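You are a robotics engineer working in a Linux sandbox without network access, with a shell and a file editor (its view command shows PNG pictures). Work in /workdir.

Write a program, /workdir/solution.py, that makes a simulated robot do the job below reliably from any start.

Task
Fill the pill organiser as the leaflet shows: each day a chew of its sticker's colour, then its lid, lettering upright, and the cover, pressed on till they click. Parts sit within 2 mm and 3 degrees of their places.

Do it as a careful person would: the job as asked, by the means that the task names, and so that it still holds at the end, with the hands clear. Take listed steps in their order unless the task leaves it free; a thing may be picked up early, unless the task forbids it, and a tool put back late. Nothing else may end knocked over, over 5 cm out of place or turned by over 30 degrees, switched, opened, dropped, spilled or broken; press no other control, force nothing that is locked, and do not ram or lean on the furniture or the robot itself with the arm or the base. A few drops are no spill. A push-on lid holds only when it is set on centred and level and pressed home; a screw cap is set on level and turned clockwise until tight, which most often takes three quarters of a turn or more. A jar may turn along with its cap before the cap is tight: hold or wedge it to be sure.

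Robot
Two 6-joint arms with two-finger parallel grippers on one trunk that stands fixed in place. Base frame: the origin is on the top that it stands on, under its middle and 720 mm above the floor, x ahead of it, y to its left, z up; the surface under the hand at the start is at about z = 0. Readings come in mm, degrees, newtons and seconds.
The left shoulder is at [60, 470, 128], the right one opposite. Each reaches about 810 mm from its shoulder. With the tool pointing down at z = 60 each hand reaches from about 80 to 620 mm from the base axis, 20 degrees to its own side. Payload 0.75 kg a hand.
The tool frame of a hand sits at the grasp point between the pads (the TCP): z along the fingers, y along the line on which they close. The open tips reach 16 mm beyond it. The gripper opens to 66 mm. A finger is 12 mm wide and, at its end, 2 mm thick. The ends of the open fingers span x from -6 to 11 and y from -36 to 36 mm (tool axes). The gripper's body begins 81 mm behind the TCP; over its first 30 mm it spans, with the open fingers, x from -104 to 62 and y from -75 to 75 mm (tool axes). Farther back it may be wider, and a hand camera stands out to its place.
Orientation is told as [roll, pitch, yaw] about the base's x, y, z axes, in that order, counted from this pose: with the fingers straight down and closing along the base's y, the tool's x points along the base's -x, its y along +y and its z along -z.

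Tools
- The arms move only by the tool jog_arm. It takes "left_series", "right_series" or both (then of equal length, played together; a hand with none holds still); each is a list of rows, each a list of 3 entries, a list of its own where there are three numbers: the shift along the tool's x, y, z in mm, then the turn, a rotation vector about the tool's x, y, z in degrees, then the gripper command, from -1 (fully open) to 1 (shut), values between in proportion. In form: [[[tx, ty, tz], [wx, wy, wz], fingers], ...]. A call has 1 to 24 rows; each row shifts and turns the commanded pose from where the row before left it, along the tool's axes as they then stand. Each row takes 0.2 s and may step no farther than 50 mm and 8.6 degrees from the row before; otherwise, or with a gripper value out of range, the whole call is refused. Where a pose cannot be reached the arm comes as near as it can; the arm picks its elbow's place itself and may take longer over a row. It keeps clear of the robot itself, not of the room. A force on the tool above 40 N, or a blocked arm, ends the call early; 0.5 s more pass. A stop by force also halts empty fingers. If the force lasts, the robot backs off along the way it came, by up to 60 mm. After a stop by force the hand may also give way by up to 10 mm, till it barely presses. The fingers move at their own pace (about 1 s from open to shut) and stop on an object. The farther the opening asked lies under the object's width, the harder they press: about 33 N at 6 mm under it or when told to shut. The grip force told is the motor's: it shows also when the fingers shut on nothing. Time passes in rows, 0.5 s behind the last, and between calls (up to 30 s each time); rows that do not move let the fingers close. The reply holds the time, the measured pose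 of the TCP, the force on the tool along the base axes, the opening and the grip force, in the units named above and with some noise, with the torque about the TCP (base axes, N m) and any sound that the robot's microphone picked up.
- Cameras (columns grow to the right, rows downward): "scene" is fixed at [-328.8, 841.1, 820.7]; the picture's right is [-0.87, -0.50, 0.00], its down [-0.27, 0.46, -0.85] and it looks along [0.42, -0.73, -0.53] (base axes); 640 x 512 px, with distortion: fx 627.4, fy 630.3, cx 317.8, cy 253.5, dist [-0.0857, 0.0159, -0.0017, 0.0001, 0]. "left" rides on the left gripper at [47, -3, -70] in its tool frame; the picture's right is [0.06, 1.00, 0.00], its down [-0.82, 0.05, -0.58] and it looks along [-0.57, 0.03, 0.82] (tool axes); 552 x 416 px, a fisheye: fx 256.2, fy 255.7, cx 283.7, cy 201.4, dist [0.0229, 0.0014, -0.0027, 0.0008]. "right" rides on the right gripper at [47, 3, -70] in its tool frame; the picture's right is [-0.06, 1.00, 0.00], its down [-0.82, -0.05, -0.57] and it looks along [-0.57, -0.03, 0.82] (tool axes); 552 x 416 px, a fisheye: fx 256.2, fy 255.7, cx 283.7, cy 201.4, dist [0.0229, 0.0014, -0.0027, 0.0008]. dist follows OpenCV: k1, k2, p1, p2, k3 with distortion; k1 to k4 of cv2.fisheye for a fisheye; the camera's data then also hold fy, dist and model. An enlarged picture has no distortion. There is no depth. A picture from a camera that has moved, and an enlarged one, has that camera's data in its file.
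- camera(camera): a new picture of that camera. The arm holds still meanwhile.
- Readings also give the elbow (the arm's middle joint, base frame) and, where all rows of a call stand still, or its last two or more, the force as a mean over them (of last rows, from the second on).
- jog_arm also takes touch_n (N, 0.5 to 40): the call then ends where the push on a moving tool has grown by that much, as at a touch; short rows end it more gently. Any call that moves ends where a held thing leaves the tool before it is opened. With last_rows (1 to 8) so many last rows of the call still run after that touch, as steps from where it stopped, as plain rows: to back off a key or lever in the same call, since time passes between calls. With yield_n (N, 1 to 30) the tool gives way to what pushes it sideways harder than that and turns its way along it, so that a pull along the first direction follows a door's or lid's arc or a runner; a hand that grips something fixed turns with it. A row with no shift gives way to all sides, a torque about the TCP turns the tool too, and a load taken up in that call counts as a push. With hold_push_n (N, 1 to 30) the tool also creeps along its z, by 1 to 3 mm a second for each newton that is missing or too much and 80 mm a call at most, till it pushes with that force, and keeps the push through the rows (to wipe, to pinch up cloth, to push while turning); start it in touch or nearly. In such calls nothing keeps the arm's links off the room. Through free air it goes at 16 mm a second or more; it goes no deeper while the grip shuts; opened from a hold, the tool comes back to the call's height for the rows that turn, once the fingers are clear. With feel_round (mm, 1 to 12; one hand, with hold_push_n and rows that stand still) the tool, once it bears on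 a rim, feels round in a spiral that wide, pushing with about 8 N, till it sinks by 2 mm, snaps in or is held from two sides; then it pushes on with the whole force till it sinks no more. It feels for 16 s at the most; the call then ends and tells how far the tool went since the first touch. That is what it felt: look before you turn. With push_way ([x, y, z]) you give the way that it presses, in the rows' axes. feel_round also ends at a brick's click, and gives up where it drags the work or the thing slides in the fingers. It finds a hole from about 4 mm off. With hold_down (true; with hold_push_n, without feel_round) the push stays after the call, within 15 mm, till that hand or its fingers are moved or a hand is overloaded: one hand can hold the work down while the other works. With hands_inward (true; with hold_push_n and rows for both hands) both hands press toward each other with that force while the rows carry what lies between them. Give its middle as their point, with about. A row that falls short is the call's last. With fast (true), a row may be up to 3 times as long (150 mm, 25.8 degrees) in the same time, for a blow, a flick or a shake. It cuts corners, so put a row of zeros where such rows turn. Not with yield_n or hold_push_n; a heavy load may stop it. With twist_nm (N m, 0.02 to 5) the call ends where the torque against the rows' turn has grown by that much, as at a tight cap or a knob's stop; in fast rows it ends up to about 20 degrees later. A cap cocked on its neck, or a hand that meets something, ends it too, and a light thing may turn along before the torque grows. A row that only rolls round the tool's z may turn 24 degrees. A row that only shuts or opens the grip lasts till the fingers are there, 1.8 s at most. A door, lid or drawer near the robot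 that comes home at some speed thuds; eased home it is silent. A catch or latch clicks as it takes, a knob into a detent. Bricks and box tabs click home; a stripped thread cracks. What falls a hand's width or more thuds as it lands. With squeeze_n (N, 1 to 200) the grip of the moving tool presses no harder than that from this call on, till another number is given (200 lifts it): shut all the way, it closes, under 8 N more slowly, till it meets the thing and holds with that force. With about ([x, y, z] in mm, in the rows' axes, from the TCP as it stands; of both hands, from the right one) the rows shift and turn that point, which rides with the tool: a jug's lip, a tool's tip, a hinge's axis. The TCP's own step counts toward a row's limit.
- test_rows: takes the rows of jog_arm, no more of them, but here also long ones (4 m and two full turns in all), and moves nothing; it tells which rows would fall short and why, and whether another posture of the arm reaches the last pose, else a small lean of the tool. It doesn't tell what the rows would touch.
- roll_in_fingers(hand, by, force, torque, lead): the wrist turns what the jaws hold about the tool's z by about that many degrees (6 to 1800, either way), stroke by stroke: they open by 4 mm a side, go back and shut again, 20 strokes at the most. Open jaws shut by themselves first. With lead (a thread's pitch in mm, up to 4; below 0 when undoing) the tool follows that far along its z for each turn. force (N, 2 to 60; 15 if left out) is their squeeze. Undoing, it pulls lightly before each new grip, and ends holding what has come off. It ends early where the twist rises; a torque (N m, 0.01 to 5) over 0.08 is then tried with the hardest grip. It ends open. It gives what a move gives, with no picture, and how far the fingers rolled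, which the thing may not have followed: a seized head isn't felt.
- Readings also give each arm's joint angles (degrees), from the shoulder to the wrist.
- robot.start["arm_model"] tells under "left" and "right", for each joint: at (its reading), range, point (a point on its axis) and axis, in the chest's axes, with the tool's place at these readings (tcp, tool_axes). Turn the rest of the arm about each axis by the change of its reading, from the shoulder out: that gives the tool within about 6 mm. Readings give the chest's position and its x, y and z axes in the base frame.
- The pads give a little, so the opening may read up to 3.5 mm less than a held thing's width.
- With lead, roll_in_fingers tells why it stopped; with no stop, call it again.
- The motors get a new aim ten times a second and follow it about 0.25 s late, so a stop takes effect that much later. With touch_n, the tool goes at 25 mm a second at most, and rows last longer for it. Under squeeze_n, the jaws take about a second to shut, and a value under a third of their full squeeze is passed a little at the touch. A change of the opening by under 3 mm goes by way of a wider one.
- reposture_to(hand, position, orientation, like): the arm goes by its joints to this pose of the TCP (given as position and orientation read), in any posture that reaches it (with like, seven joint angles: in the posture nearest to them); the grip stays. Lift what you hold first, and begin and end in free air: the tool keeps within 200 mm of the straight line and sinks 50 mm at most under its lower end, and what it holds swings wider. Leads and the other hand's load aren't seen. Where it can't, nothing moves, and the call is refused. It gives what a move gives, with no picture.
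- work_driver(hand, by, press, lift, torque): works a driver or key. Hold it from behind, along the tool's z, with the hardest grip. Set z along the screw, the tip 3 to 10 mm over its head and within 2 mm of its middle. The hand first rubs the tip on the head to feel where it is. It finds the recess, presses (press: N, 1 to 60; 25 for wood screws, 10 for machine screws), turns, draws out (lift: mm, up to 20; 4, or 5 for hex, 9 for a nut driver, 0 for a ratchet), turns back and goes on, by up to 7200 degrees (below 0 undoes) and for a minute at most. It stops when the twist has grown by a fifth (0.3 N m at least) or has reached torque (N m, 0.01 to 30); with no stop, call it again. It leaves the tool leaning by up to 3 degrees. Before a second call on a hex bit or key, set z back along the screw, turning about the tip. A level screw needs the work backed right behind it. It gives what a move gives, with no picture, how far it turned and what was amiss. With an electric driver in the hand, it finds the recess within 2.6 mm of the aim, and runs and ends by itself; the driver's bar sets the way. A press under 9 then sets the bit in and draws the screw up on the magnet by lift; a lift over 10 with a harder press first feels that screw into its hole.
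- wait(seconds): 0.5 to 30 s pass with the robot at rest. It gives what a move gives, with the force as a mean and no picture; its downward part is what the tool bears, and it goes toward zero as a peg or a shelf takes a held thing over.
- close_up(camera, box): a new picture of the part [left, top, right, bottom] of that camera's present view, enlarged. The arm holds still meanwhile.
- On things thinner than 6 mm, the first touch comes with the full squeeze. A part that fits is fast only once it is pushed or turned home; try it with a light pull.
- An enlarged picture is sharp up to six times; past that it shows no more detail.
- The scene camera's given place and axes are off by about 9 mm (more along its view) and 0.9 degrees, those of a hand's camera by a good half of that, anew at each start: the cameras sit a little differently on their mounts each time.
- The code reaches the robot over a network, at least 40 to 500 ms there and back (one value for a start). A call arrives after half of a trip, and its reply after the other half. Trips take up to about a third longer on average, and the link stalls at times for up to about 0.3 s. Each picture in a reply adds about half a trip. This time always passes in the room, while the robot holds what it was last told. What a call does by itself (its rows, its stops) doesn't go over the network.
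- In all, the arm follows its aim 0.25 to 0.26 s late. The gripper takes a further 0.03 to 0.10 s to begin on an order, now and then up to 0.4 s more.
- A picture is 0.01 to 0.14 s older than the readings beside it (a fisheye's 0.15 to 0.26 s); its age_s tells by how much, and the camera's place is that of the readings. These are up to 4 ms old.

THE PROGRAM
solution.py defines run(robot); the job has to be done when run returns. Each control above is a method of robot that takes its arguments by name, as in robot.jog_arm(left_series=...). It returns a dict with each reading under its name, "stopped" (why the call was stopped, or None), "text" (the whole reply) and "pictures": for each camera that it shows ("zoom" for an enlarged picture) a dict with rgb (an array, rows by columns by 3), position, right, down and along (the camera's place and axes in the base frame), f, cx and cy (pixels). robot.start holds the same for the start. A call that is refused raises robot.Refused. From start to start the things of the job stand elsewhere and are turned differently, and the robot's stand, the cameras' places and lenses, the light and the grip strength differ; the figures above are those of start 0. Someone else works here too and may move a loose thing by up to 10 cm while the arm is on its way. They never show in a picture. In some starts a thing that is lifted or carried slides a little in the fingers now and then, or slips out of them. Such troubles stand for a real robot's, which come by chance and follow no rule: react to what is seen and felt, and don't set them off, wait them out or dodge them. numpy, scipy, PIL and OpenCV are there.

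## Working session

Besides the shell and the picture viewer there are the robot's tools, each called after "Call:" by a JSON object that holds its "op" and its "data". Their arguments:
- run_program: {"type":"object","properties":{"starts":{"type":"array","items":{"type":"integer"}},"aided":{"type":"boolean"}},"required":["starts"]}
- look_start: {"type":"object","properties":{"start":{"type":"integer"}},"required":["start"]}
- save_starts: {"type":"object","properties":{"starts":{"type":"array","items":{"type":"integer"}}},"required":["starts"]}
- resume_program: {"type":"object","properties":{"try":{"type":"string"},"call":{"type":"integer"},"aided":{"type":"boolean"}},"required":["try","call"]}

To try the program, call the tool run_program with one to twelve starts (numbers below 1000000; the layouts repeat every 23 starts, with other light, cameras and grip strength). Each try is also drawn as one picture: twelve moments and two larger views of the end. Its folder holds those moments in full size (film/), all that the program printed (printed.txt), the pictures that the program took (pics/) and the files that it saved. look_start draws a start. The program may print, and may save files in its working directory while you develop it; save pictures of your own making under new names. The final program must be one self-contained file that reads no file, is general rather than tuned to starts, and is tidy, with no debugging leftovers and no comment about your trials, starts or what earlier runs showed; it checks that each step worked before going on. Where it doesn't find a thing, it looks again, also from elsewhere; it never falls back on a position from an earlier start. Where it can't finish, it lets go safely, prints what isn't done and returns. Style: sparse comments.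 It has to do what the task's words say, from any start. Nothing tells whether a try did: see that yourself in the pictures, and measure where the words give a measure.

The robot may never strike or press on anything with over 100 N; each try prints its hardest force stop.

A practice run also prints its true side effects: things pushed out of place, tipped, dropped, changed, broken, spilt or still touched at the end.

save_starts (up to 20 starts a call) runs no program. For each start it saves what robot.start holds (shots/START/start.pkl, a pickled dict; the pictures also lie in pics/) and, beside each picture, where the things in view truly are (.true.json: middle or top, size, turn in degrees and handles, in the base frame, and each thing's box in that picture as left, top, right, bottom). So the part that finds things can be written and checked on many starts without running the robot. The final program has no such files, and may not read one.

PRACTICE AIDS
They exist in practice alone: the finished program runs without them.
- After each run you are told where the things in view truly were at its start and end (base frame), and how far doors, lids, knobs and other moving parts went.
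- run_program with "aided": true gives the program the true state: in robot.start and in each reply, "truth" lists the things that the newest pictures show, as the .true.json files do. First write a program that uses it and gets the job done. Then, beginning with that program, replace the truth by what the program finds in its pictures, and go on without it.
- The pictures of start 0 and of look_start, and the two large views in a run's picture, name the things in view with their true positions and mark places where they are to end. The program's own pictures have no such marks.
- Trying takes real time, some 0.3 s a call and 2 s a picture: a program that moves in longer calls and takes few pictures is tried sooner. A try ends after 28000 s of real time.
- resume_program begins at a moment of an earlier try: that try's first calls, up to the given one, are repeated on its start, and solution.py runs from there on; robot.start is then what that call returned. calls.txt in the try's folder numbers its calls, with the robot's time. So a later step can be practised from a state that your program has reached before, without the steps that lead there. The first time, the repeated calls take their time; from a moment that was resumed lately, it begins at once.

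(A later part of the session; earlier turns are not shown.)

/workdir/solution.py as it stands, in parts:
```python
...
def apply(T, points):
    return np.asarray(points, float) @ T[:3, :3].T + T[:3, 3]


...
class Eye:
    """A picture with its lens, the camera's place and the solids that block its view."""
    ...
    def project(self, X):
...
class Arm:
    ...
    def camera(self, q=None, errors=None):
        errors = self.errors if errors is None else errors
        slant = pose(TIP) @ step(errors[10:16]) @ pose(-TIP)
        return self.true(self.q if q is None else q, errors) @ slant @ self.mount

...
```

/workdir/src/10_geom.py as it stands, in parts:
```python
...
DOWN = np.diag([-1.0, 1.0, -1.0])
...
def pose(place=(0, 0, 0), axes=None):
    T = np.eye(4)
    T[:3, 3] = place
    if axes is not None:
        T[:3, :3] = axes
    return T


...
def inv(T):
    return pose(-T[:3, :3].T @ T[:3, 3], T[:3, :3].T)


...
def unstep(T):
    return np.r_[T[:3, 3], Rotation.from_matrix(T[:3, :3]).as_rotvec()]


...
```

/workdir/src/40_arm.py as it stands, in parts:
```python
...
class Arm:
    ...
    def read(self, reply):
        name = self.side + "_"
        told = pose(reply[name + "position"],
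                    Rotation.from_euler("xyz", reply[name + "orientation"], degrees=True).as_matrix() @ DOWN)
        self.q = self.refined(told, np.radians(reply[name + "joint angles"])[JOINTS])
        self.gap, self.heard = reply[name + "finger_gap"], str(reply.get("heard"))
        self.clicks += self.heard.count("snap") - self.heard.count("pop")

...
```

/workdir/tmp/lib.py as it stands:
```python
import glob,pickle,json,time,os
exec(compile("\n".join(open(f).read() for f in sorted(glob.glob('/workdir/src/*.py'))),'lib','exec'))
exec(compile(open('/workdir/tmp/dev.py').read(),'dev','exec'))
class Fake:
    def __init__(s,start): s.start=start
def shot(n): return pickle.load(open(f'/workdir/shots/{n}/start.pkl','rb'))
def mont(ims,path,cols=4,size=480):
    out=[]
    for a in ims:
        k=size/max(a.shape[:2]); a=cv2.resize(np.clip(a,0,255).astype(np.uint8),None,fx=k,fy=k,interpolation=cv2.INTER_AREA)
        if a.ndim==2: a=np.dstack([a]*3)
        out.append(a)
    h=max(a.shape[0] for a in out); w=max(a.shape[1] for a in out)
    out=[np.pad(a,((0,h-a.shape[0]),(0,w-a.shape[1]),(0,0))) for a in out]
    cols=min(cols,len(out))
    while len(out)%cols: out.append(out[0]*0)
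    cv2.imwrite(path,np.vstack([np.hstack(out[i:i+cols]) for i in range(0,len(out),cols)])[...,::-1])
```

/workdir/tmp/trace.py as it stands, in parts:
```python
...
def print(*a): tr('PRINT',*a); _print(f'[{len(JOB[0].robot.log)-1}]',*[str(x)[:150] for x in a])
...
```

```bash
cd /workdir && for s in 50 56; do echo == $s; awk '/PLAN clear/{p=1} p' runs/036_start$s/trace.txt | grep -v "  org True\|fingers" | cut -c1-130; done
```

```text
== 50
[97] PLAN clear cover right (np.False_, 0) [436.  -64.  -83.6] -> [336.3 -88.9  23.  -89.7]
[98] OVERVIEW [ -0.   0. 200.   0.  36.   0.] 0.0
[102]   measure clear cover 0.93 391 [ 3.1  3.9 -1.  -0.1 -0.  -0. ]
[102]   measure clear cover 0.94 396 [ 7.1  3.4 -0.9 -0.   0.  -0. ]
[102] COVER THERE True [440.2 -66.7  -0.9   0.    0.  -83.7] err [ 0.1 -0.4] z -0.9
[105]   measure clear cover 0.97 289 [-0.  -0.1 -0.9  0.   0.1  0. ]
[105]   LOW err [-0.  -0.4] z -1.8 [38, 2, 100, 100, 100, 55, 38, 11, 38]
[107]   measure clear cover 0.89 257 [ 0.  -0.6 -1.1 -0.  -0.   0. ]
[107]   LOW err [-0.6 -0.5] z -2.9 [47, 44, 66, 94, 97, 44, 58, 47, 22]
[108]   settle 0.23
[114]   settle 0.5
[115]   grip clear cover 54.6 [ 0.3  0.   0.3  0.  -0.7  0. ]
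[117]   measure clear cover 0.79 214 [ 0.  -0.3  1.2  0.2 -0.6 -0.4]
[119]   on seat [-0.4 -1.4 40.   0.6  0.5  0.5]
[121]   on seat [ 0.4  0.7 26.8  0.4  0.2 -0.3]
[124]   settle 0.58
[125]   settle 0.88
[127]   EVENT None stopped in row 3 (right hand): it sank and bears again, or is held from two sides; the commanded pose is now th
[127]   PRESS moved [ 0.3  1.  -0.2]
[127]   SNAP False clear cover [-2.  -0.2  4.8  0.2  0.4 -0.1]
[127] PRINT Trying again: the clear cover did not click
[129]   settle 0.68
[130]   settle 0.84
[132] PUT DOWN [439.5 -66.8  -2.9   0.    0.  -83.7]
[135] PLAN clear cover right (np.False_, 0) [438.9 -66.7 -83.6] -> [336.2 -88.8  23.  -89.7]
[136] OVERVIEW [ 60.  -40.  200.  -37.4   0.  176.1] 0.5
[140]   measure clear cover 0.80 293 [-2.1 -0.1  0.1  0.2  0.5  0.5]
[140]   measure clear cover 0.80 293 [ 0.4 -1.5  0.1  0.2  0.5  0.5]
[140] COVER THERE True [438.6 -64.6   0.1   0.    0.  -83.1] err [0.3 0.5] z 0.1
[143]   measure clear cover 0.89 265 [ 0.   1.3 -2.8  0.2  0.4  0. ]
[143]   LOW err [1.5 0.6] z -2.7 [50, 44, 44, 52, 69, 25, 69, 2, 16]
[145]   measure clear cover 0.78 226 [ 0.  -0.5  1.1  0.   0.2  0.1]
[145] PRINT Trying again: the clear cover is not where it was
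[148] PLAN clear cover right (np.False_, 8) [439.9 -64.5 -83.1] -> [336.5 -88.7  23.  -89.6]
[149] OVERVIEW [ -0. -40. 200.  -0.  36.   0.] 0.0
[153]   measure clear cover 0.90 344 [ 1.4 -0.8  1.4  0.4  0.1 -0.1]
[153]   measure clear cover 0.90 343 [ 5.8 -1.4 -1.3  0.3  0.1  0.4]
[153] COVER THERE True [439.3 -66.   -1.3   0.    0.  -83.2] err [ 0.9 -1. ] z -1.3
[156]   measure clear cover 0.96 296 [-0.   0.  -0.4  0.1 -0.   0.1]
[156]   LOW err [ 0.9 -1. ] z -1.7 [44, 11, 100, 100, 100, 100, 47, 36, 44]
[158]   measure clear cover 0.95 279 [ 0.  -0.4  0.4  0.1  0.1 -0. ]
[158]   LOW err [ 0.5 -1. ] z -1.3 [44, 61, 55, 41, 100, 44, 27, 13, 16]
[159]   settle 0.82
[170]   settle 0.9
[171]   grip clear cover 54.6 [ 0.9  0.  -0.4  0.  -0.4  0. ]
[173]   measure clear cover 0.80 215 [-0.  -0.3 -0.2 -0.3 -0.4 -0.2]
[175]   on seat [-1.6 -1.1 38.9  0.2  0.9 -0.2]
[177]   on seat [ 1.2  0.6 27.5  0.3 -0.1  0. ]
[179]   settle 0.77
[181]   settle 0.66
[183]   EVENT pop stopped in row 3 (right hand): it sank and bears again, or is held from two sides; the commanded pose is now the
[183]   PRESS moved [ 0.2  1.3 -0.3]
[183]   SNAP False clear cover [-4.2  1.   4.1  0.2  1.9 -0.2]
[183] PRINT Trying again: the clear cover did not click
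[184]   EVENT snap None
[185]   settle 1.37
[186]   settle 0.71
[188] PUT DOWN [438.9 -66.   -1.3   0.    0.  -83.1]
[191] PLAN clear cover right (np.False_, -8) [438.9 -65.4 -83.1] -> [336.6 -88.6  23.  -89.6]
[192] OVERVIEW [ 30.  -80.  200.  -37.4   0.  176.1] 0.1
[196]   measure clear cover 0.91 335 [-0.3  0.5 -2.1 -0.2  0.3  0.3]
[196]   measure clear cover 0.91 338 [ 5.6  2.5 -2.1 -0.2  0.3 -2.2]
[196] COVER THERE True [439.4 -65.1  -2.1   0.    0.  -82.8] err [0.9 0.8] z -2.1
[199]   measure clear cover 0.80 229 [-0.   0.5 -0.2  0.1  0.5  0. ]
[199]   LOW err [1.4 0.9] z -2.3 [22, 27, 55, 91, 47, 13, 11, 30, 5]
[201]   measure clear cover 0.77 220 [ 0.  -0.2  0.4  0.1  0.2  0.1]
[201] PRINT Trying again: the clear cover is not where it was
[204] PLAN clear cover right (np.False_, 15) [439.9 -65.  -82.8] -> [336.6 -88.6  23.  -89.6]
[205] OVERVIEW [ -0.   0. 200.  -0.  36.  -0.] 0.0
[209]   measure clear cover 0.85 359 [ 0.7 -0.5  1.4 -0.   0.1 -0.2]
[209]   measure clear cover 0.87 367 [ 2.1  3.2 -0.8  0.   0.1  0.6]
[209] COVER THERE True [439.4 -65.7  -0.8   0.    0.  -83. ] err [0.9 0.1] z -0.8
[212]   measure clear cover 0.91 293 [ 0.1  0.2  1.4  0.   0.8 -0.1]
[212]   LOW err [ 1.1 -0. ] z 0.6 [38, 33, 2, 97, 100, 100, 22, 38, 58]
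[214]   measure clear cover 0.93 279 [-0.  -0.8 -1.9  0.1  0.2  0.2]
[214]   LOW err [ 0.4 -0.1] z -1.3 [27, 13, 61, 22, 100, 38, 38, 11, 27]
[216]   settle 1.38
[218]   settle 0.46
[219]   grip clear cover 54.6 [-0.1  0.   0.5  0.  -0.1  0. ]
[221]   measure clear cover 0.79 213 [ 0.  -0.6  1.   0.2  0.5  0.1]
[223]   on seat [-1.9 -1.1 41.   0.7  1.   0. ]
[225]   on seat [ 2.2  1.2 26.2  0.4 -0.3 -0. ]
[228]   settle 0.4
[231]   settle 0.79
[233]   EVENT None stopped in row 3 (right hand): it sank and bears again, or is held from two sides; the commanded pose is now th
[233]   PRESS moved [ 0.5 -0.2 -0.2]
[233]   SNAP False clear cover [-0.6  2.3 14.9  1.4  1.9 -0.7]
[233] PRINT Trying again: the clear cover did not click
[236]   settle 1.02
[237]   settle 0.91
[239] PUT DOWN [438.9 -65.9  -1.3   0.    0.  -82.8]
[242] PLAN clear cover right (np.False_, -15) [439.1 -65.1 -82.8] -> [336.6 -88.5  23.  -89.6]
[243] OVERVIEW [ 90.  -40.  200.  -18.8   0.  179. ] 0.0
[247]   measure clear cover 0.73 266 [-1.4  0.2 -0.2  0.1  0.5  0.2]
[247]   measure clear cover 0.73 266 [-0.4 -0.8 -0.2  0.1  0.5  1. ]
[247] COVER THERE True [439.2 -63.7  -0.2   0.    0.  -82.6] err [-0.4  1. ] z -0.2
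[250]   measure clear cover 0.87 240 [-0.1  1.2 -2.  -0.5  1.1  0.1]
[250]   LOW err [0.8 1.3] z -2.2 [44, 58, 100, 100, 100, 88, 50, 38, 11]
[252]   measure clear cover 0.76 214 [ 0.  -0.   0.8  0.1 -0.1 -0.2]
[252]   LOW err [0.7 1.3] z -1.4 [30, 52, 63, 100, 44, 47, 86, 50, 38]
[253]   settle 1.17
[256]   settle 0.55
[257]   grip clear cover 54.6 [-0.2  0.   0.4  0.   0.1 -0. ]
[259]   measure clear cover 0.68 188 [ 0.  -0.1  0.9  0.1 -0.9  0.4]
[261]   on seat [-2.8 -2.  40.3  0.6  0.6 -0. ]
[263]   on seat [ 0.9  1.5 27.2  0.5  0.  -0.2]
[265]   settle 0.38
[266]   settle 1.09
[268]   EVENT snap stopped in row 3 (right hand): it sank and bears again, or is held from two sides; the commanded pose is now th
[268]   PRESS moved [-1.8 -0.5 -5. ]
[268]   SNAP True clear cover [-0.9 -1.2 -0.2  0.9  0.9  0.1]
[268] DONE cover 3
[273] PRINT The organiser is filled and closed.
== 56
[104] PLAN clear cover right (np.False_, -8) [432.  -36.  -93.2] -> [281.4 -43.4  23.  -90.2]
[105] OVERVIEW [  0.  -0. 200.   0.  36.  -0.] 0.0
[108]   measure clear cover 0.96 405 [ 2.8  2.2 -0.5 -0.   1.   0.7]
[108]   measure clear cover 0.95 403 [ 6.8  2.4 -0.5  0.   1.   0.8]
[108] COVER THERE True [434.  -38.9  -0.5  -0.   -0.  -92.5] err [ 0.7 -1.9] z -0.5
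[112]   measure clear cover 0.84 238 [-0.1 -0.3 -0.1  0.2  0.7  0.4]
[112]   LOW err [ 0.4 -1.9] z -0.7 [5, 8, 100, 100, 47, 44, 94, 13, 8]
[114]   measure clear cover 0.90 256 [ 0.  -0.1  0.3  0.  -0.2 -0.1]
[114]   LOW err [ 0.3 -1.9] z -0.3 [5, 2, 36, 100, 72, 97, 27, 38, 16]
[118]   settle 1.43
[120]   settle 0.63
[121]   grip clear cover 54.5 [ 0.3 -0.  -0.4 -0.  -0.2 -0. ]
[123]   measure clear cover 0.88 228 [ 0.  -0.2  0.2 -0.3 -0.2  0.3]
[125]   on seat [-0.4 -1.5 37.   0.8  0.   0.7]
[127]   on seat [ 0.5  1.7 26.3 -0.   0.1 -0.5]
[130]   settle 0.68
[132]   settle 1.08
[134]   EVENT pop, snap stopped in row 3 (right hand): it sank and bears again, or is held from two sides; the commanded pose is n
[134]   PRESS moved [-0.5 -2.9 -7.5]
[134]   SNAP False clear cover [-0.2  0.1 -2.4  0.9  7.9  0.1]
[134] PRINT Trying again: the clear cover did not click
[135]   EVENT pop None
[136]   settle 1.64
[137]   settle 0.9
[139] PUT DOWN [433.6 -38.9  -0.3  -0.   -0.  -92.2]
[145]   measure Sunday lid 0.69 124 [ 1.  -0.3  0.1 -0.1 -0.  -0.3]
[145] SEEN Sunday lid 6 [ 1.  -0.3  0.   0.   0.  -0.3] truth [-0. -1. 38.] yaw 0 tilt 0
[149]   EVENT snap None
[149]   settle 0.44
[150]   PRESS moved [ 2.1  3.3 -2.2]
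[151] PUSHED Sunday lid 2 2
[151] PLAN clear cover right (np.False_, 0) [433.5 -39.5 -92.2] -> [281.3 -43.4  23.  -90.2]
[152] OVERVIEW [ -0. -40. 200.   0.  36.   0.] 0.0
[155]   measure clear cover 0.87 336 [-3.1  0.1 -1.1  0.3 -0.5 -0.3]
[155]   measure clear cover 0.87 336 [ 4.3  2.  -1.1  0.3 -0.5  0.7]
[155] COVER THERE True [433.7 -36.4  -1.1  -0.   -0.  -92.5] err [0.4 0.5] z -1.1
[158]   measure clear cover 0.45 131 [-0.   8.  -3.4 -0.1  0.1  1.5]
[158] PRINT Trying again: the clear cover is not where it was
[160] PLAN clear cover right (np.False_, 8) [433.7 -36.4 -92.5] -> [281.3 -43.3  23.  -90.2]
[161] OVERVIEW [  0.   0. 200.   0.  36.  -0.] 0.0
[164]   measure clear cover 0.40 168 [ 4.4 11.9 -1.  -0.1  0.1 -0.7]
[164]   measure clear cover 0.45 111 [-0.2 -2.8 -2.1 -0.   0.6  0.3]
[164] COVER THERE False [389.2  28.4  -2.1  -0.   -0.  -92.9] err [-44.4  65. ] z -2.1
[164] TOUR 2
[190]   REFUSED left taken
[203] PLAN clear cover left (np.False_, 0) [388.   32.  -93.2] -> [281.3 -43.2  23.  -90.2]
[204] OVERVIEW [  0.   -0.  200.  -55.6   0.  171.2] 0.0
[207]   measure clear cover 0.94 398 [-2.8  3.1 -1.1 -0.  -1.3  0.5]
[207]   measure clear cover 0.93 391 [-6.7  2.9 -1.1 -0.  -1.3  0.5]
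[207] COVER THERE True [391.3  34.6  -1.1  -0.   -0.  -92.7] err [0.5 2.3] z -1.1
[210]   measure clear cover 0.93 288 [ 0.  -0.1 -1.7  0.3 -0.7 -0.1]
[210]   LOW err [0.5 2.3] z -2.8 [55, 2, 11, 50, 88, 83, 83, 5, 0]
[212]   measure clear cover 0.88 269 [-0.   0.3  0.3 -0.   0.7  0.4]
[212]   LOW err [0.7 2.3] z -2.5 [13, 52, 27, 38, 100, 80, 13, 36, 11]
[215]   settle 1.33
[226]   settle 0.6
[227]   grip clear cover 54.5 [-0.8  0.   0.4  0.   0.8  0. ]
[229]   measure clear cover 0.79 228 [-0.  -0.4  0.8  0.4  0.4 -0. ]
[231]   on seat [ 0.3 -1.1 36.6  1.  -0.2 -0.3]
[233]   on seat [-0.5  1.  28.7  0.2  0.1  0.2]
[234]   settle 0.61
[235]   settle 0.83
[237]   EVENT None stopped in row 3 (left hand): it sank and bears again, or is held from two sides; the commanded pose is now the
[237]   PRESS moved [-0.6  0.4 -0.1]
[237]   SNAP False clear cover [ 0.5 -0.6  4.6  0.7 -3.4 -0. ]
[237] PRINT Trying again: the clear cover did not click
[239]   settle 1.04
[241]   settle 0.73
[243] PUT DOWN [391.5  34.7  -2.5  -0.   -0.  -92.5]
[246] PLAN clear cover left (np.False_, 0) [391.1  34.7 -92.2] -> [281.5 -43.6  23.  -90.3]
[247] OVERVIEW [-90.   0. 200.   0.  12.  -0.] 0.2
[251]   measure clear cover 0.83 351 [ 2.5  0.4 -1.  -0.  -0.9 -0.2]
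[251]   measure clear cover 0.86 361 [ 3.8 -0.7 -1.   0.  -0.9 -2.1]
[251] COVER THERE True [391.3  32.2  -1.   -0.   -0.  -92.4] err [-0.3  1.1] z -1.0
[254]   measure clear cover 0.98 305 [-0.   0.3 -2.4 -0.2 -0.6  0.1]
[254]   LOW err [-0.   1.1] z -3.4 [11, 44, 47, 91, 100, 52, 30, 16, 19]
[256]   measure clear cover 0.92 277 [-0.  -0.4  1.  -0.1 -0.2  0.1]
[256]   LOW err [-0.4  1.1] z -2.4 [2, 33, 44, 27, 80, 0, 47, 33, 16]
[257]   settle 0.45
[263]   settle 0.65
[264]   grip clear cover 54.5 [-0.5  0.   0.2  0.   0.2  0. ]
[266]   measure clear cover 0.90 259 [-0.   0.2  1.4  0.1 -0.9  0.2]
[268]   on seat [ 2.4 -0.9 36.3  1.1 -0.1  0.1]
[270]   on seat [ 0.1  1.1 27.8 -0.  -0.2 -0.3]
[271]   settle 0.69
[273]   settle 0.53
[275]   EVENT snap stopped in row 3 (left hand): it sank and bears again, or is held from two sides; the commanded pose is now the
[275]   PRESS moved [ 1.  -2.2 -6.4]
[275]   SNAP True clear cover [ 2.8  0.9 -2.1  0.5 -1.9  0. ]
[275] DONE cover 3
[280] PRINT The organiser is filled and closed.
```

```bash
cd /workdir && cat > tmp/t71.py <<'E'
exec(open('/workdir/tmp/lib.py').read())
import sys
for d in sorted(glob.glob('/workdir/runs/03[246]_start*')):
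    L=pickle.load(open(d+'/log.pkl','rb'))
    for i,(n,k,r) in enumerate(L):
        if k.get('hold_push_n')==20:
            side='left' if 'left_series' in k else 'right'
            def T(r): return pose(r[side+'_position'],Rotation.from_euler('xyz',r[side+'_orientation'],degrees=True).as_matrix()@DOWN)
            a,b,c=T(L[i-2][2]),T(L[i-1][2]),T(r)
            rows=np.array([x[0]+x[1] for x in L[i-1][1][side+'_series']])
            f=lambda a,b: np.r_[b[:3,3]-a[:3,3],np.degrees(unstep(b@inv(a))[3:])]
            print(d[-11:],side[0],len(rows),'desc',f(a,b),'press',f(b,c),r.get('heard'),L[i-1][2].get('heard') or '',round(r['clock']-L[i-1][2]['clock'],1))
E
python3 tmp/t71.py
```

```text
032_start34 r 8 desc [ -0.5   1.9 -20.7   0.   -0.8   0.2] press [-1.  -0.6 -2.   1.2 -0.2 -0.1] snap  4.8
032_start35 r 8 desc [  0.3   2.2 -21.2   0.7  -0.   -0.1] press [-1.8 -0.3 -2.7  0.6 -0.7 -0.1] snap  5.5
032_start37 r 8 desc [ -0.8   1.6 -21.4  -0.1   0.2  -0.1] press [ 0.3  0.4 -2.5  0.8 -0.4 -0. ] snap  4.7
032_start38 r 7 desc [  0.2   1.6 -14.8   0.1  -0.4   0.2] press [-1.   4.6 -6.4  0.1 -0.2 -0.2] snap  7.7
032_start39 r 8 desc [ -1.    1.5 -21.4  -0.3  -0.5   0. ] press [-0.3 -0.1 -2.1  0.2 -0.4 -0.3] snap  8.0
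032_start40 r 8 desc [ -0.4   0.9 -17.2  -0.1  -0.1   0.2] press [-0.6  3.9 -8.  -0.4  0.1  0.1] snap  9.2
032_start41 r 7 desc [  1.1   1.7 -15.6   0.2  -0.4   0. ] press [-1.7  0.  -0.9  0.1 -0.4 -0.1] snap  4.9
032_start42 r 8 desc [ -0.7   0.  -19.9   0.1   0.   -0. ] press [-0.7 -0.1 -4.9  0.1 -0.5 -0.1] snap  7.8
034_start43 r 8 desc [  0.3   0.7 -17.8   0.   -0.3  -0.1] press [-0.6  2.7 -6.4 -1.6 -0.   0.1] snap  6.7
034_start44 r 8 desc [ -0.7   2.1 -18.8   0.5   0.3  -0.2] press [-0.6  0.7 -5.9  0.5 -0.2 -0. ] snap  3.7
034_start45 r 8 desc [  0.    1.8 -19.2   0.1  -0.4  -0. ] press [-0.1 -0.9 -4.2  0.2 -0.4 -0. ] snap  3.1
034_start48 r 7 desc [  0.5   0.6 -18.3  -0.2  -0.3  -0. ] press [-0.5  0.6 -5.1  0.5 -0.1 -0. ] snap  3.4
034_start49 r 8 desc [ -0.7  -0.7 -17.9  -0.4  -0.1   0.2] press [ 0.3  3.1 -6.2  0.2 -0.2  0.2] snap  6.1
034_start50 r 8 desc [  0.9   1.5 -11.7   0.3  -0.3   0. ] press [ 0.2  0.9 -0.7 -0.1  0.1  0.2] None  16.7
034_start50 r 8 desc [ -0.1   0.7 -12.7   0.1  -0.7   0.1] press [-0.6  1.9  1.3  0.9 -0.2 -0.1] None  7.3
034_start50 r 8 desc [  0.9   4.4 -12.2   0.6  -1.5   0.2] press [ 0.   1.4 -0.5  0.2  0.2 -0. ] None  16.7
034_start51 r 7 desc [  0.7   0.9 -20.4   0.2   0.   -0. ] press [-0.2  0.4 -2.3  0.3  0.   0. ] snap  2.9
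034_start52 r 8 desc [  0.6   3.  -17.9   0.3   0.1  -0.3] press [-2.5 -0.1 -1.5  1.1 -1.7 -0.3] None pop 9.2
034_start52 r 8 desc [  1.1   3.3 -18.6   1.    0.    0. ] press [-2.1 -6.4 -7.   1.  -0.9 -0.2] snap  10.5
034_start53 r 8 desc [  0.7   1.4 -13.5  -0.1  -0.1   0.1] press [ -0.3   4.9 -11.1   1.4  -0.9   0.2] snap  6.3
034_start54 l 8 desc [  0.3  -1.5 -13.9  -0.1  -0.9  -0.6] press [-1.  -3.   1.2 -2.2 -1.  -0. ] None  5.3
034_start54 l 8 desc [  0.   -3.9 -14.9  -0.9  -0.3   0.2] press [-1.9  0.1 -1.1 -1.3 -0.5 -0.1] None  17.0
034_start54 l 7 desc [  0.3  -2.2 -13.9  -0.6  -0.4  -0.1] press [-0.1 -0.1 -5.  -2.8  0.2 -0.3] pop  5.6
034_start55 r 8 desc [  0.6   0.7 -18.2   0.2  -0.2  -0.7] press [-0.9  2.2 -8.3  0.6 -0.5  0.2] snap  3.6
036_start44 r 6 desc [  0.1  -0.7 -15.4  -0.2  -0.1   0. ] press [-0.1  0.1 -4.4  1.  -0.7 -0.1] snap  5.0
036_start50 r 6 desc [ -0.5   0.9 -12.6  -0.2  -0.4   0.1] press [ 0.2  0.9 -0.3  0.5 -0.2 -0.1] None  4.6
036_start50 r 5 desc [  0.6   2.5 -12.3   0.8  -0.7  -0.4] press [ 0.1  1.1 -0.6  1.6 -0.1  0.1] pop  4.3
036_start50 r 6 desc [ 0.9  0.5 -1.6  0.6 -0.5 -0.2] press [ 0.2 -0.4 -0.7  1.4 -1.3 -0.2] None  2.2
036_start50 r 5 desc [  0.2   1.8 -10.3   0.5  -0.8  -0. ] press [-2.  -0.6 -5.2  0.7 -0.8 -0.3] snap  5.2
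036_start52 r 5 desc [  0.2  -1.3 -12.7   0.5  -0.2   0. ] press [-0.2 -0.9 -5.2  0.1 -0.1 -0.2] snap  2.6
036_start53 r 6 desc [  1.5   0.6 -11.4   0.6  -0.3  -0. ] press [ 0.2  0.1 -0.9  1.1 -0.6  0.1] None  7.2
036_start53 r 5 desc [  0.    0.5 -14.3   0.2  -1.1  -0. ] press [-1.2  0.5 -3.2 -0.  -0.6 -0.3] snap  5.8
036_start54 l 5 desc [ -0.5  -0.3 -10.4  -0.6  -0.6   0.1] press [-0.5 -0.8 -6.  -1.1 -0.1  0.2] snap  3.7
036_start56 r 5 desc [ 1.3  1.6 -9.9  0.4 -0.4  0.2] press [ 0.5 -4.9 -6.9  7.5 -0.8 -0.6] pop, snap  14.0
036_start56 l 6 desc [ -0.1  -0.4 -12.7  -0.2  -0.4  -0.4] press [-1.   1.2 -0.9 -3.3 -0.2 -0.3] None  6.0
036_start56 l 5 desc [ -0.8  -0.6 -11.3  -0.   -0.8  -0.1] press [ 0.8 -1.7 -6.6 -1.7 -0.  -0.2] snap  3.2
```

```bash
cd /workdir && cat > tmp/peek.py <<'E'
def run(robot):
    s=robot.start
    def save(r,name,key='zoom'):
        cv2.imwrite(name+'.png',r['pictures'][key]['rgb'][...,::-1])
        print(name,[(t['name'],t['centre'],t.get('yaw'),t.get('tilt'),t.get('size')) for t in r.get('truth') or [] if any(k in t['name'] for k in ('cover','pill','monday','sunday'))])
    r=robot.camera(camera='scene'); save(r,'sc','scene'); e=Eye(r['pictures']['scene'])
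    o=[t for t in r['truth'] if 'pill' in t['name']][0]['centre']
    for k,y in enumerate((125,-125)):
        at=e.project(apply(inv(e.place),np.array([o[0]+12,o[1]+y,35.])))
        save(robot.close_up(camera='scene',box=[int(at[0]-30),int(at[1]-24),int(at[0]+30),int(at[1]+24)]),f'sc{k}')
    side='right'
    save(robot.camera(camera=side),'h',side)
    save(robot.close_up(camera=side,box=[225,270,335,380]),'h1')
    save(robot.close_up(camera=side,box=[140,0,420,200]),'h2')
E
cat src/*.py tmp/dev.py tmp/peek.py > solution.py; sed -n 228,236p runs/036_start50/calls.txt | cut -c1-150
```

```text
228 367.6 s jog_arm
229 369.1 s jog_arm
230 370.7 s jog_arm
231 372.2 s jog_arm
232 374.0 s jog_arm
233 376.2 s jog_arm
234 379.6 s jog_arm
235 381.1 s jog_arm
236 382.7 s jog_arm
```

Call:
{"op": "resume_program", "data": {"try": "036_start50", "call": 126, "aided": true}}

```text
start 50: the program ran to its end; ended at 191 s after 6 calls; force stops 0; side effects: week cover is still touched; picture: runs/037_start50/film.png
truly, at the start (base frame, mm): calcium chew middle [514.0, -114.0, 7.0], turned 87.0 degrees; iron chew middle [329.0, 243.0, 7.0], turned 84.0 degrees; calcium chew middle [133.0, 218.0, 7.0], turned 46.0 degrees; zinc chew middle [98.0, 8.0, 7.0], turned 39.0 degrees; iron chew middle [516.0, 91.0, 7.0], turned 157.0 degrees; calcium chew middle [362.0, 113.0, 7.0], turned -111.0 degrees; zinc chew middle [373.0, 232.0, 7.0], turned 35.0 degrees; monday lid middle [313.0, -416.0, 8.0], turned 71.0 degrees; tuesday lid middle [57.0, -342.0, 8.0], turned -156.0 degrees; wednesday lid middle [464.0, -286.0, 8.0], turned 86.0 degrees; thursday lid middle [427.0, -473.0, 8.0], turned 118.0 degrees; friday lid middle [210.0, -48.0, 8.0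], turned -156.0 degrees; saturday lid middle [345.0, -299.0, 8.0], turned -173.0 degrees; sunday lid middle [191.0, -310.0, 8.0], turned -132.0 degrees; organiser cover middle [435.0, -68.0, 13.0], turned -84.0 degrees; pill organiser middle [318.0, -90.0, 20.0], turned -90.0 degrees
truly, at the end (base frame, mm): calcium chew middle [514.0, -114.0, 7.0], turned 87.0 degrees; iron chew middle [329.0, 243.0, 7.0], turned 84.0 degrees; calcium chew middle [133.0, 218.0, 7.0], turned 46.0 degrees; zinc chew middle [98.0, 8.0, 7.0], turned 39.0 degrees; iron chew middle [516.0, 91.0, 7.0], turned 157.0 degrees; calcium chew middle [362.0, 113.0, 7.0], turned -111.0 degrees; zinc chew middle [373.0, 232.0, 7.0], turned 35.0 degrees; monday lid middle [331.0, 18.0, 37.0], turned -90.0 degrees; tuesday lid middle [57.0, -342.0, 8.0], turned -156.0 degrees; wednesday lid middle [464.0, -286.0, 8.0], turned 86.0 degrees; thursday lid middle [427.0, -473.0, 8.0], turned 118.0 degrees; friday lid middle [210.0, -48.0, 8.0], turned -156.0 degrees; saturday lid middle [345.0, -299.0, 8.0], turned -173.0 degrees; sunday lid middle [331.0, -198.0, 37.0], turned -90.0 degrees; organiser cover middle [331.0, -87.0, 41.0], turned -90.0 degrees; pill organiser middle [319.0, -90.0, 20.0], turned -90.0 degrees
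sc [('monday lid', [331.0, 18.0, 37.0], -90.0, 0, [34.0, 48.0, 15.0]), ('sunday lid', [331.0, -198.0, 37.0], -90.0, 0, [34.0, 48.0, 15.0]), ('organiser cover', [331.0, -87.0, 41.0], -90.0, 3, [264.0, 56.0, 25.0]), ('pill organiser', [319.0, -90.0, 20.0], -90.0, 0, [264.0, 80.0, 30.0])]
sc0 [('monday lid', [331.0, 18.0, 37.0], -90.0, 0, [34.0, 48.0, 15.0]), ('sunday lid', [331.0, -198.0, 37.0], -90.0, 0, [34.0, 48.0, 15.0]), ('organiser cover', [331.0, -87.0, 41.0], -90.0, 3, [264.0, 56.0, 25.0]), ('pill organiser', [319.0, -90.0, 20.0], -90.0, 0, [264.0, 80.0, 30.0])]
sc1 [('monday lid', [331.0, 18.0, 37.0], -90.0, 0, [34.0, 48.0, 15.0]), ('sunday lid', [331.0, -198.0, 37.0], -90.0, 0, [34.0, 48.0, 15.0]), ('organiser cover', [331.0, -87.0, 41.0], -90.0, 3, [264.0, 56.0, 25.0]), ('pill organiser', [319.0, -90.0, 20.0], -90.0, 0, [264.0, 80.0, 30.0])]
h [('monday lid', [331.0, 18.0, 37.0], -90.0, 0, [34.0, 48.0, 15.0]), ('sunday lid', [331.0, -198.0, 37.0], -90.0, 0, [34.0, 48.0, 15.0]), ('organiser cover', [331.0, -87.0, 41.0], -90.0, 3, [264.0, 56.0, 25.0]), ('pill organiser', [319.0, -90.0, 20.0], -90.0, 0, [264.0, 80.0, 30.0])]
h1 [('monday lid', [331.0, 18.0, 37.0], -90.0, 0, [34.0, 48.0, 15.0]), ('sunday lid', [331.0, -198.0, 37.0], -90.0, 0, [34.0, 48.0, 15.0]), ('organiser cover', [331.0, -87.0, 41.0], -90.0, 3, [264.0, 56.0, 25.0]), ('pill organiser', [319.0, -90.0, 20.0], -90.0, 0, [264.0, 80.0, 30.0])]
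h2 [('monday lid', [331.0, 18.0, 37.0], -90.0, 0, [34.0, 48.0, 15.0]), ('sunday lid', [331.0, -198.0, 37.0], -90.0, 0, [34.0, 48.0, 15.0]), ('organiser cover', [331.0, -87.0, 41.0], -90.0, 3, [264.0, 56.0, 25.0]), ('pill organiser', [319.0, -90.0, 20.0], -90.0, 0, [264.0, 80.0, 30.0])]
```

```bash
cd /workdir && python3 - <<'E'
exec(open('tmp/lib.py').read())
mont([cv2.imread(f'runs/037_start50/{n}.png')[...,::-1]*1.3 for n in ('sc0','sc1','h','h1','h2','sc')],'tmp/a.png',3,560)
E
```

```text
(no output)
```

View /workdir/tmp/a.png

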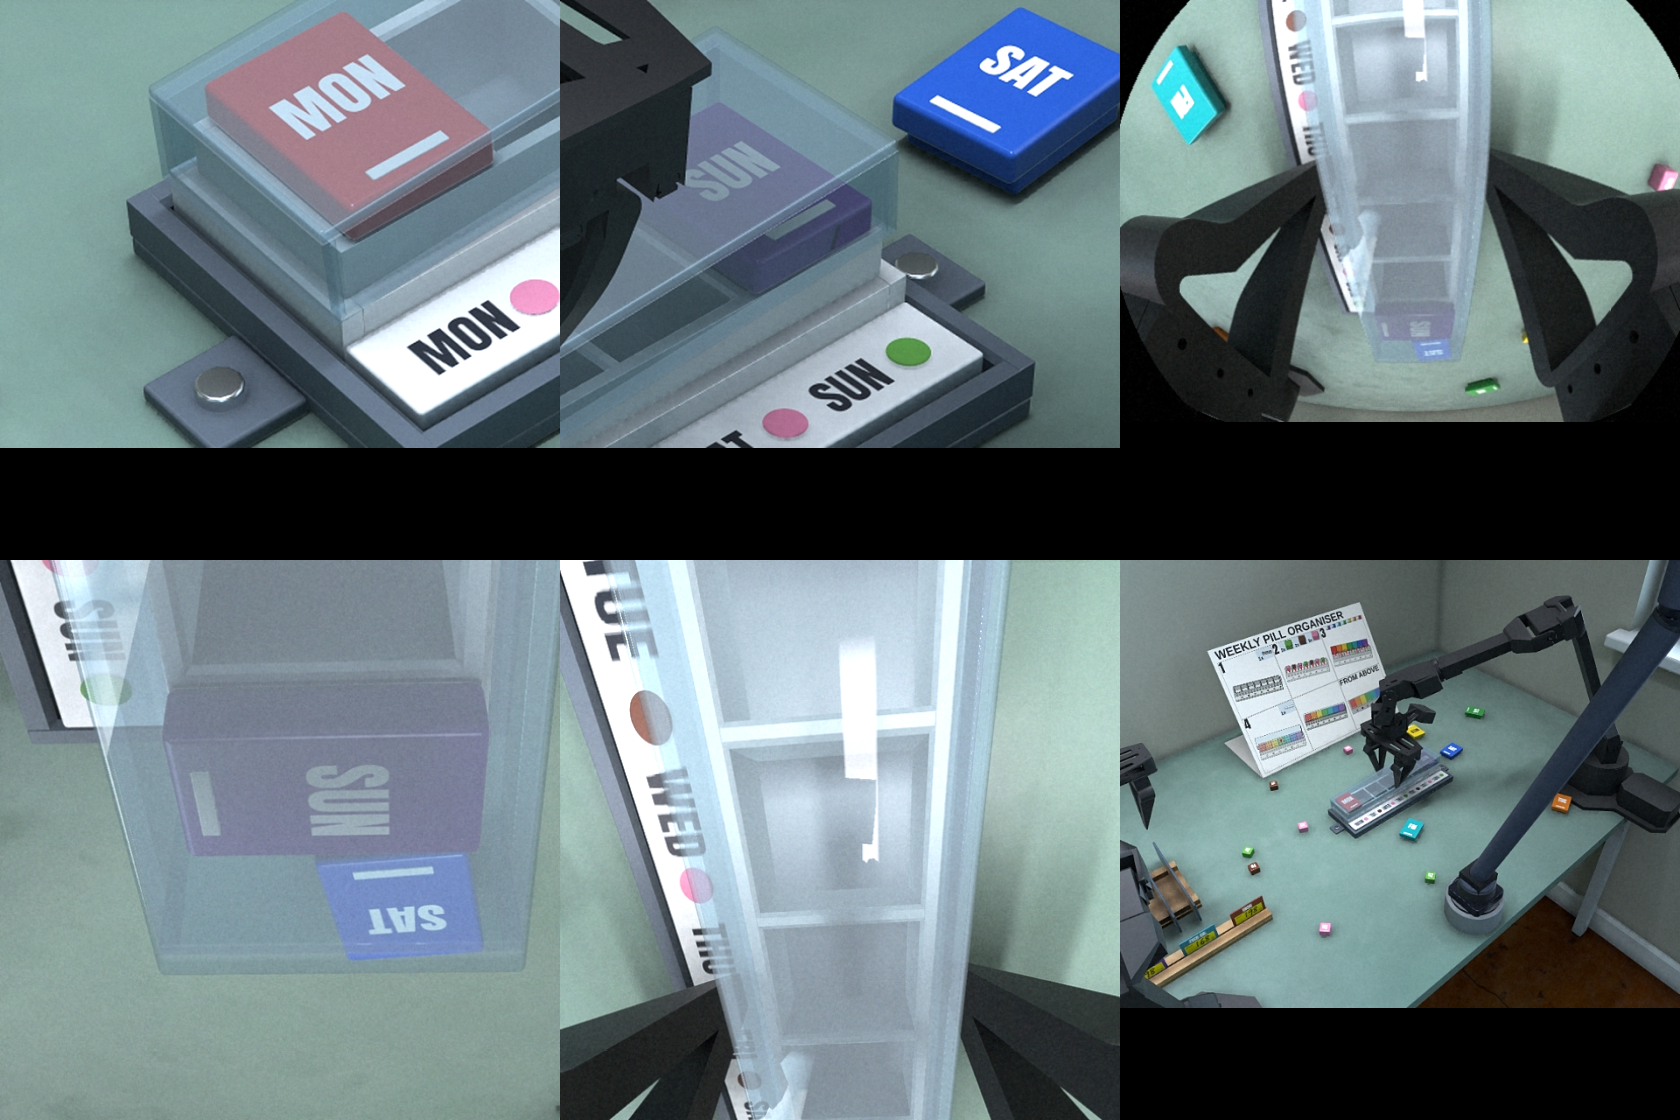

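```bash
cd /workdir && sed -i "s/robot.close_up(camera='scene',box=\[int(at\[0\]-30),int(at\[1\]-24),int(at\[0\]+30),int(at\[1\]+24)\])/robot.close_up(camera='scene',box=[int(at[0]-26),int(at[1]-18),int(at[0]+26),int(at[1]+24)])/; /side='right'/,\$d" tmp/peek.py && cat src/*.py tmp/dev.py tmp/peek.py > solution.py; python3 - <<'E'
import pickle
L=pickle.load(open('/workdir/runs/036_start56/log.pkl','rb'))
for i,(n,k,r) in enumerate(L):
    if 125<i<160 or i>262:
        t=[(t['name'][:6],t['centre'],t.get('tilt')) for t in r.get('truth') or [] if any(k in t['name'] for k in ('cover','pill','monday','sunday'))]
        if n in('camera','close_up') or 143<i<152: print(i,n,r.get('right_position'),r.get('right_orientation'),r.get('right_contact_force'),r.get('heard'),t if n!='jog_arm' else '')
E
```

```text
127 camera None None None None [('monday', [281.0, 69.0, 37.0], 0), ('sunday', [281.0, -147.0, 37.0], 0), ('organi', [283.0, -37.0, 63.0], 1), ('pill o', [269.0, -39.0, 20.0], 0)]
141 camera None None None None [('monday', [281.0, 68.0, 37.0], 0), ('sunday', [280.0, -148.0, 38.0], 0), ('organi', [433.0, -33.0, 13.0], 0)]
144 jog_arm [278.4, -151.4, 81.8] [-2.0, 1.4, -89.6] [0.5, 0.8, -6.3] None 
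145 close_up None None None None [('monday', [281.0, 68.0, 37.0], 0), ('sunday', [280.0, -148.0, 38.0], 0), ('organi', [433.0, -33.0, 13.0], 0), ('pill o', [269.0, -40.0, 20.0], 0)]
146 jog_arm [278.7, -151.4, 82.8] [-1.9, 1.4, -89.7] [1.2, 2.0, -5.1] None 
147 jog_arm [278.7, -151.9, 63.4] [-1.7, 1.5, -89.8] [1.1, -0.3, 3.2] None 
148 jog_arm [277.9, -152.6, 62.7] [-1.8, 1.3, -89.8] [0.9, 0.2, 2.0] None 
149 jog_arm [278.7, -151.4, 64.6] [-1.6, 1.8, -89.7] [3.9, 6.3, -2.1] snap 
150 jog_arm [280.7, -148.5, 62.3] [-0.6, 3.0, -89.6] [-0.6, -2.4, 18.8] None 
151 jog_arm [279.0, -150.6, 70.1] [-1.2, 2.3, -89.6] [1.9, 1.5, -6.4] None 
155 camera None None None None [('monday', [281.0, 68.0, 37.0], 0), ('sunday', [281.0, -147.0, 38.0], 0), ('organi', [433.0, -33.0, 13.0], 0), ('pill o', [269.0, -40.0, 20.0], 0)]
158 camera None None None None [('monday', [281.0, 68.0, 37.0], 0), ('sunday', [281.0, -147.0, 38.0], 0), ('organi', [390.0, 36.0, 13.0], 0)]
266 camera None None None None [('monday', [280.0, 68.0, 37.0], 0), ('sunday', [280.0, -147.0, 38.0], 0), ('organi', [389.0, 38.0, 21.0], 1), ('pill o', [268.0, -39.0, 20.0], 0)]
268 camera None None None None [('monday', [280.0, 68.0, 37.0], 0), ('sunday', [280.0, -147.0, 38.0], 0), ('organi', [279.0, -41.0, 73.0], 1), ('pill o', [268.0, -39.0, 20.0], 0)]
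270 camera None None None None [('monday', [280.0, 68.0, 37.0], 0), ('sunday', [280.0, -147.0, 38.0], 0), ('organi', [281.0, -38.0, 65.0], 1), ('pill o', [268.0, -39.0, 20.0], 0)]
```

Call:
{"op": "resume_program", "data": {"try": "036_start56", "call": 153, "aided": true}}

```text
start 56: the program ran to its end; ended at 272 s after 3 calls; force stops 0; side effects: none; picture: runs/038_start56/film.png
truly, at the start (base frame, mm): calcium chew middle [85.0, 24.0, 7.0], turned -144.0 degrees; iron chew middle [343.0, 165.0, 7.0], turned 122.0 degrees; calcium chew middle [436.0, 190.0, 7.0], turned 79.0 degrees; zinc chew middle [99.0, 127.0, 7.0], turned -49.0 degrees; iron chew middle [341.0, 248.0, 7.0], turned -61.0 degrees; calcium chew middle [93.0, 220.0, 7.0], turned 116.0 degrees; zinc chew middle [140.0, 40.0, 7.0], turned -52.0 degrees; monday lid middle [439.0, -386.0, 8.0], turned 56.0 degrees; tuesday lid middle [307.0, -487.0, 8.0], turned 9.0 degrees; wednesday lid middle [37.0, -98.0, 8.0], turned -116.0 degrees; thursday lid middle [124.0, -43.0, 8.0], turned -157.0 degrees; friday lid middle [172.0, -321.0, 8.0], turned 172.0 degrees; saturday lid middle [138.0, -149.0, 8.0], turned 163.0 degrees; sunday lid middle [351.0, -280.0, 8.0], turned -169.0 degrees; organiser cover middle [433.0, -32.0, 13.0], turned -92.0 degrees; pill organiser middle [268.0, -40.0, 20.0], turned -90.0 degrees
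truly, at the end (base frame, mm): calcium chew middle [85.0, 24.0, 7.0], turned -144.0 degrees; iron chew middle [343.0, 165.0, 7.0], turned 122.0 degrees; calcium chew middle [436.0, 190.0, 7.0], turned 79.0 degrees; zinc chew middle [99.0, 127.0, 7.0], turned -49.0 degrees; iron chew middle [341.0, 248.0, 7.0], turned -61.0 degrees; calcium chew middle [93.0, 220.0, 7.0], turned 116.0 degrees; zinc chew middle [140.0, 40.0, 7.0], turned -52.0 degrees; monday lid middle [281.0, 68.0, 37.0], turned -90.0 degrees; tuesday lid middle [307.0, -487.0, 8.0], turned 9.0 degrees; wednesday lid middle [37.0, -98.0, 8.0], turned -116.0 degrees; thursday lid middle [124.0, -43.0, 8.0], turned -157.0 degrees; friday lid middle [172.0, -321.0, 8.0], turned 172.0 degrees; saturday lid middle [138.0, -149.0, 8.0], turned 163.0 degrees; sunday lid middle [281.0, -147.0, 38.0], turned -90.0 degrees; organiser cover middle [433.0, -33.0, 13.0], turned -92.0 degrees; pill organiser middle [269.0, -40.0, 20.0], turned -90.0 degrees
sc [('monday lid', [281.0, 68.0, 37.0], -90.0, 0, [34.0, 48.0, 15.0]), ('sunday lid', [281.0, -147.0, 38.0], -90.0, 0, [34.0, 48.0, 15.0]), ('organiser cover', [433.0, -33.0, 13.0], -92.0, 0, [264.0, 56.0, 25.0]), ('pill organiser', [269.0, -40.0, 20.0], -90.0, 0, [264.0, 80.0, 30.0])]
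sc0 [('monday lid', [281.0, 68.0, 37.0], -90.0, 0, [34.0, 48.0, 15.0]), ('sunday lid', [281.0, -147.0, 38.0], -90.0, 0, [34.0, 48.0, 15.0]), ('organiser cover', [433.0, -33.0, 13.0], -92.0, 0, [264.0, 56.0, 25.0]), ('pill organiser', [269.0, -40.0, 20.0], -90.0, 0, [264.0, 80.0, 30.0])]
sc1 [('monday lid', [281.0, 68.0, 37.0], -90.0, 0, [34.0, 48.0, 15.0]), ('sunday lid', [281.0, -147.0, 38.0], -90.0, 0, [34.0, 48.0, 15.0]), ('organiser cover', [433.0, -33.0, 13.0], -92.0, 0, [264.0, 56.0, 25.0]), ('pill organiser', [269.0, -40.0, 20.0], -90.0, 0, [264.0, 80.0, 30.0])]
```

```bash
cd /workdir && python3 - <<'E'
exec(open('tmp/lib.py').read())
mont([cv2.imread(f'runs/038_start56/{n}.png')[...,::-1]*1.2 for n in ('sc0','sc1')],'tmp/a.png',2,700)
E
```

```text
(no output)
```

View /workdir/tmp/a.png

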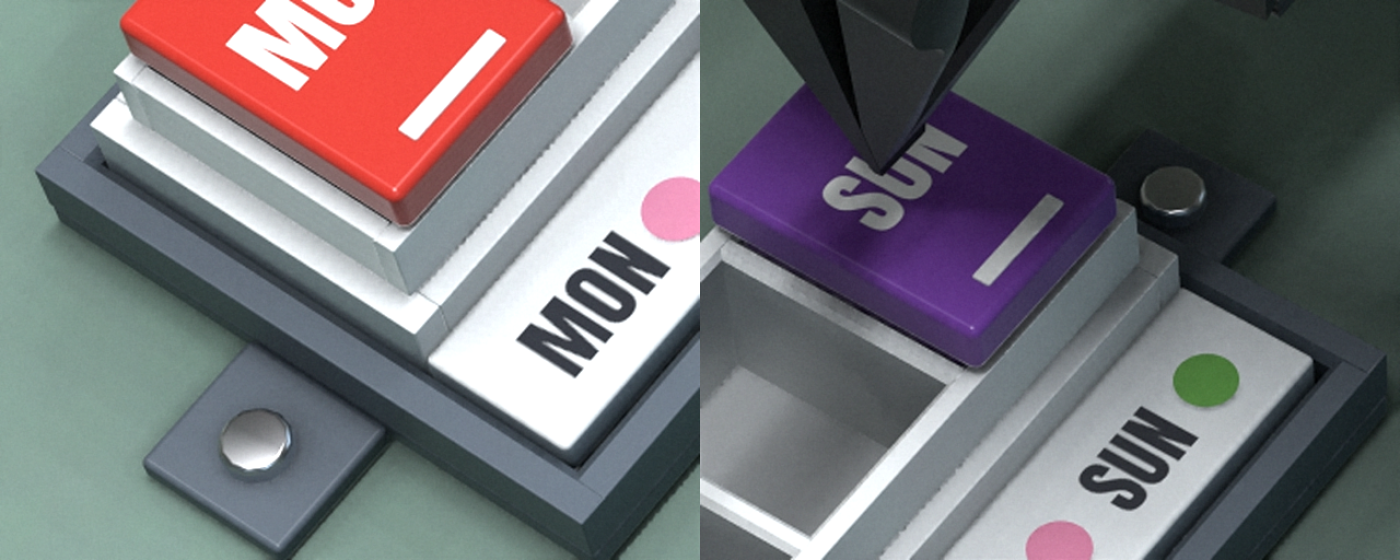

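```bash
cd /workdir && cat > tmp/peek2.py <<'E'
def run(robot):
    def show(tag,r):
        c=robot.camera(camera='scene')
        print(tag,r['right_position'],r['right_contact_force'],r['right_finger_gap'],r.get('heard'),(r['stopped'] or '')[:60],[(t['name'][:6],t['centre'],t.get('tilt')) for t in c['truth'] if any(k in t['name'] for k in ('pill','sunday'))])
    def jog(tag,rows,**k): show(tag,robot.jog_arm(right_series=rows,**k))
    Z=lambda z,g,n=1:[[[0,0,z],[0,0,0],g]]*n
    show('now',robot.wait(seconds=0.5))
    jog('down',Z(5,1,4))
    jog('p15',Z(0,1,3),hold_push_n=15)
    jog('p28',Z(0,1,5),hold_push_n=28)
    jog('up',Z(-5,1,3))
    jog('open',Z(0,-0.85,3))
    jog('down',Z(4,-0.85,4)+Z(0,-.85,2))
    jog('grip',Z(0,1,3),squeeze_n=25)
    for k in range(4): jog('pull',Z(-1,1,4))
    jog('down',Z(2,1,4))
    jog('p15',Z(0,1,3),hold_push_n=15,feel_round=3)
    jog('open',Z(0,-0.85,3))
    jog('up',Z(-5,-.85,5))
E
cat src/*.py tmp/dev.py tmp/peek2.py > solution.py
```

```text
(no output)
```

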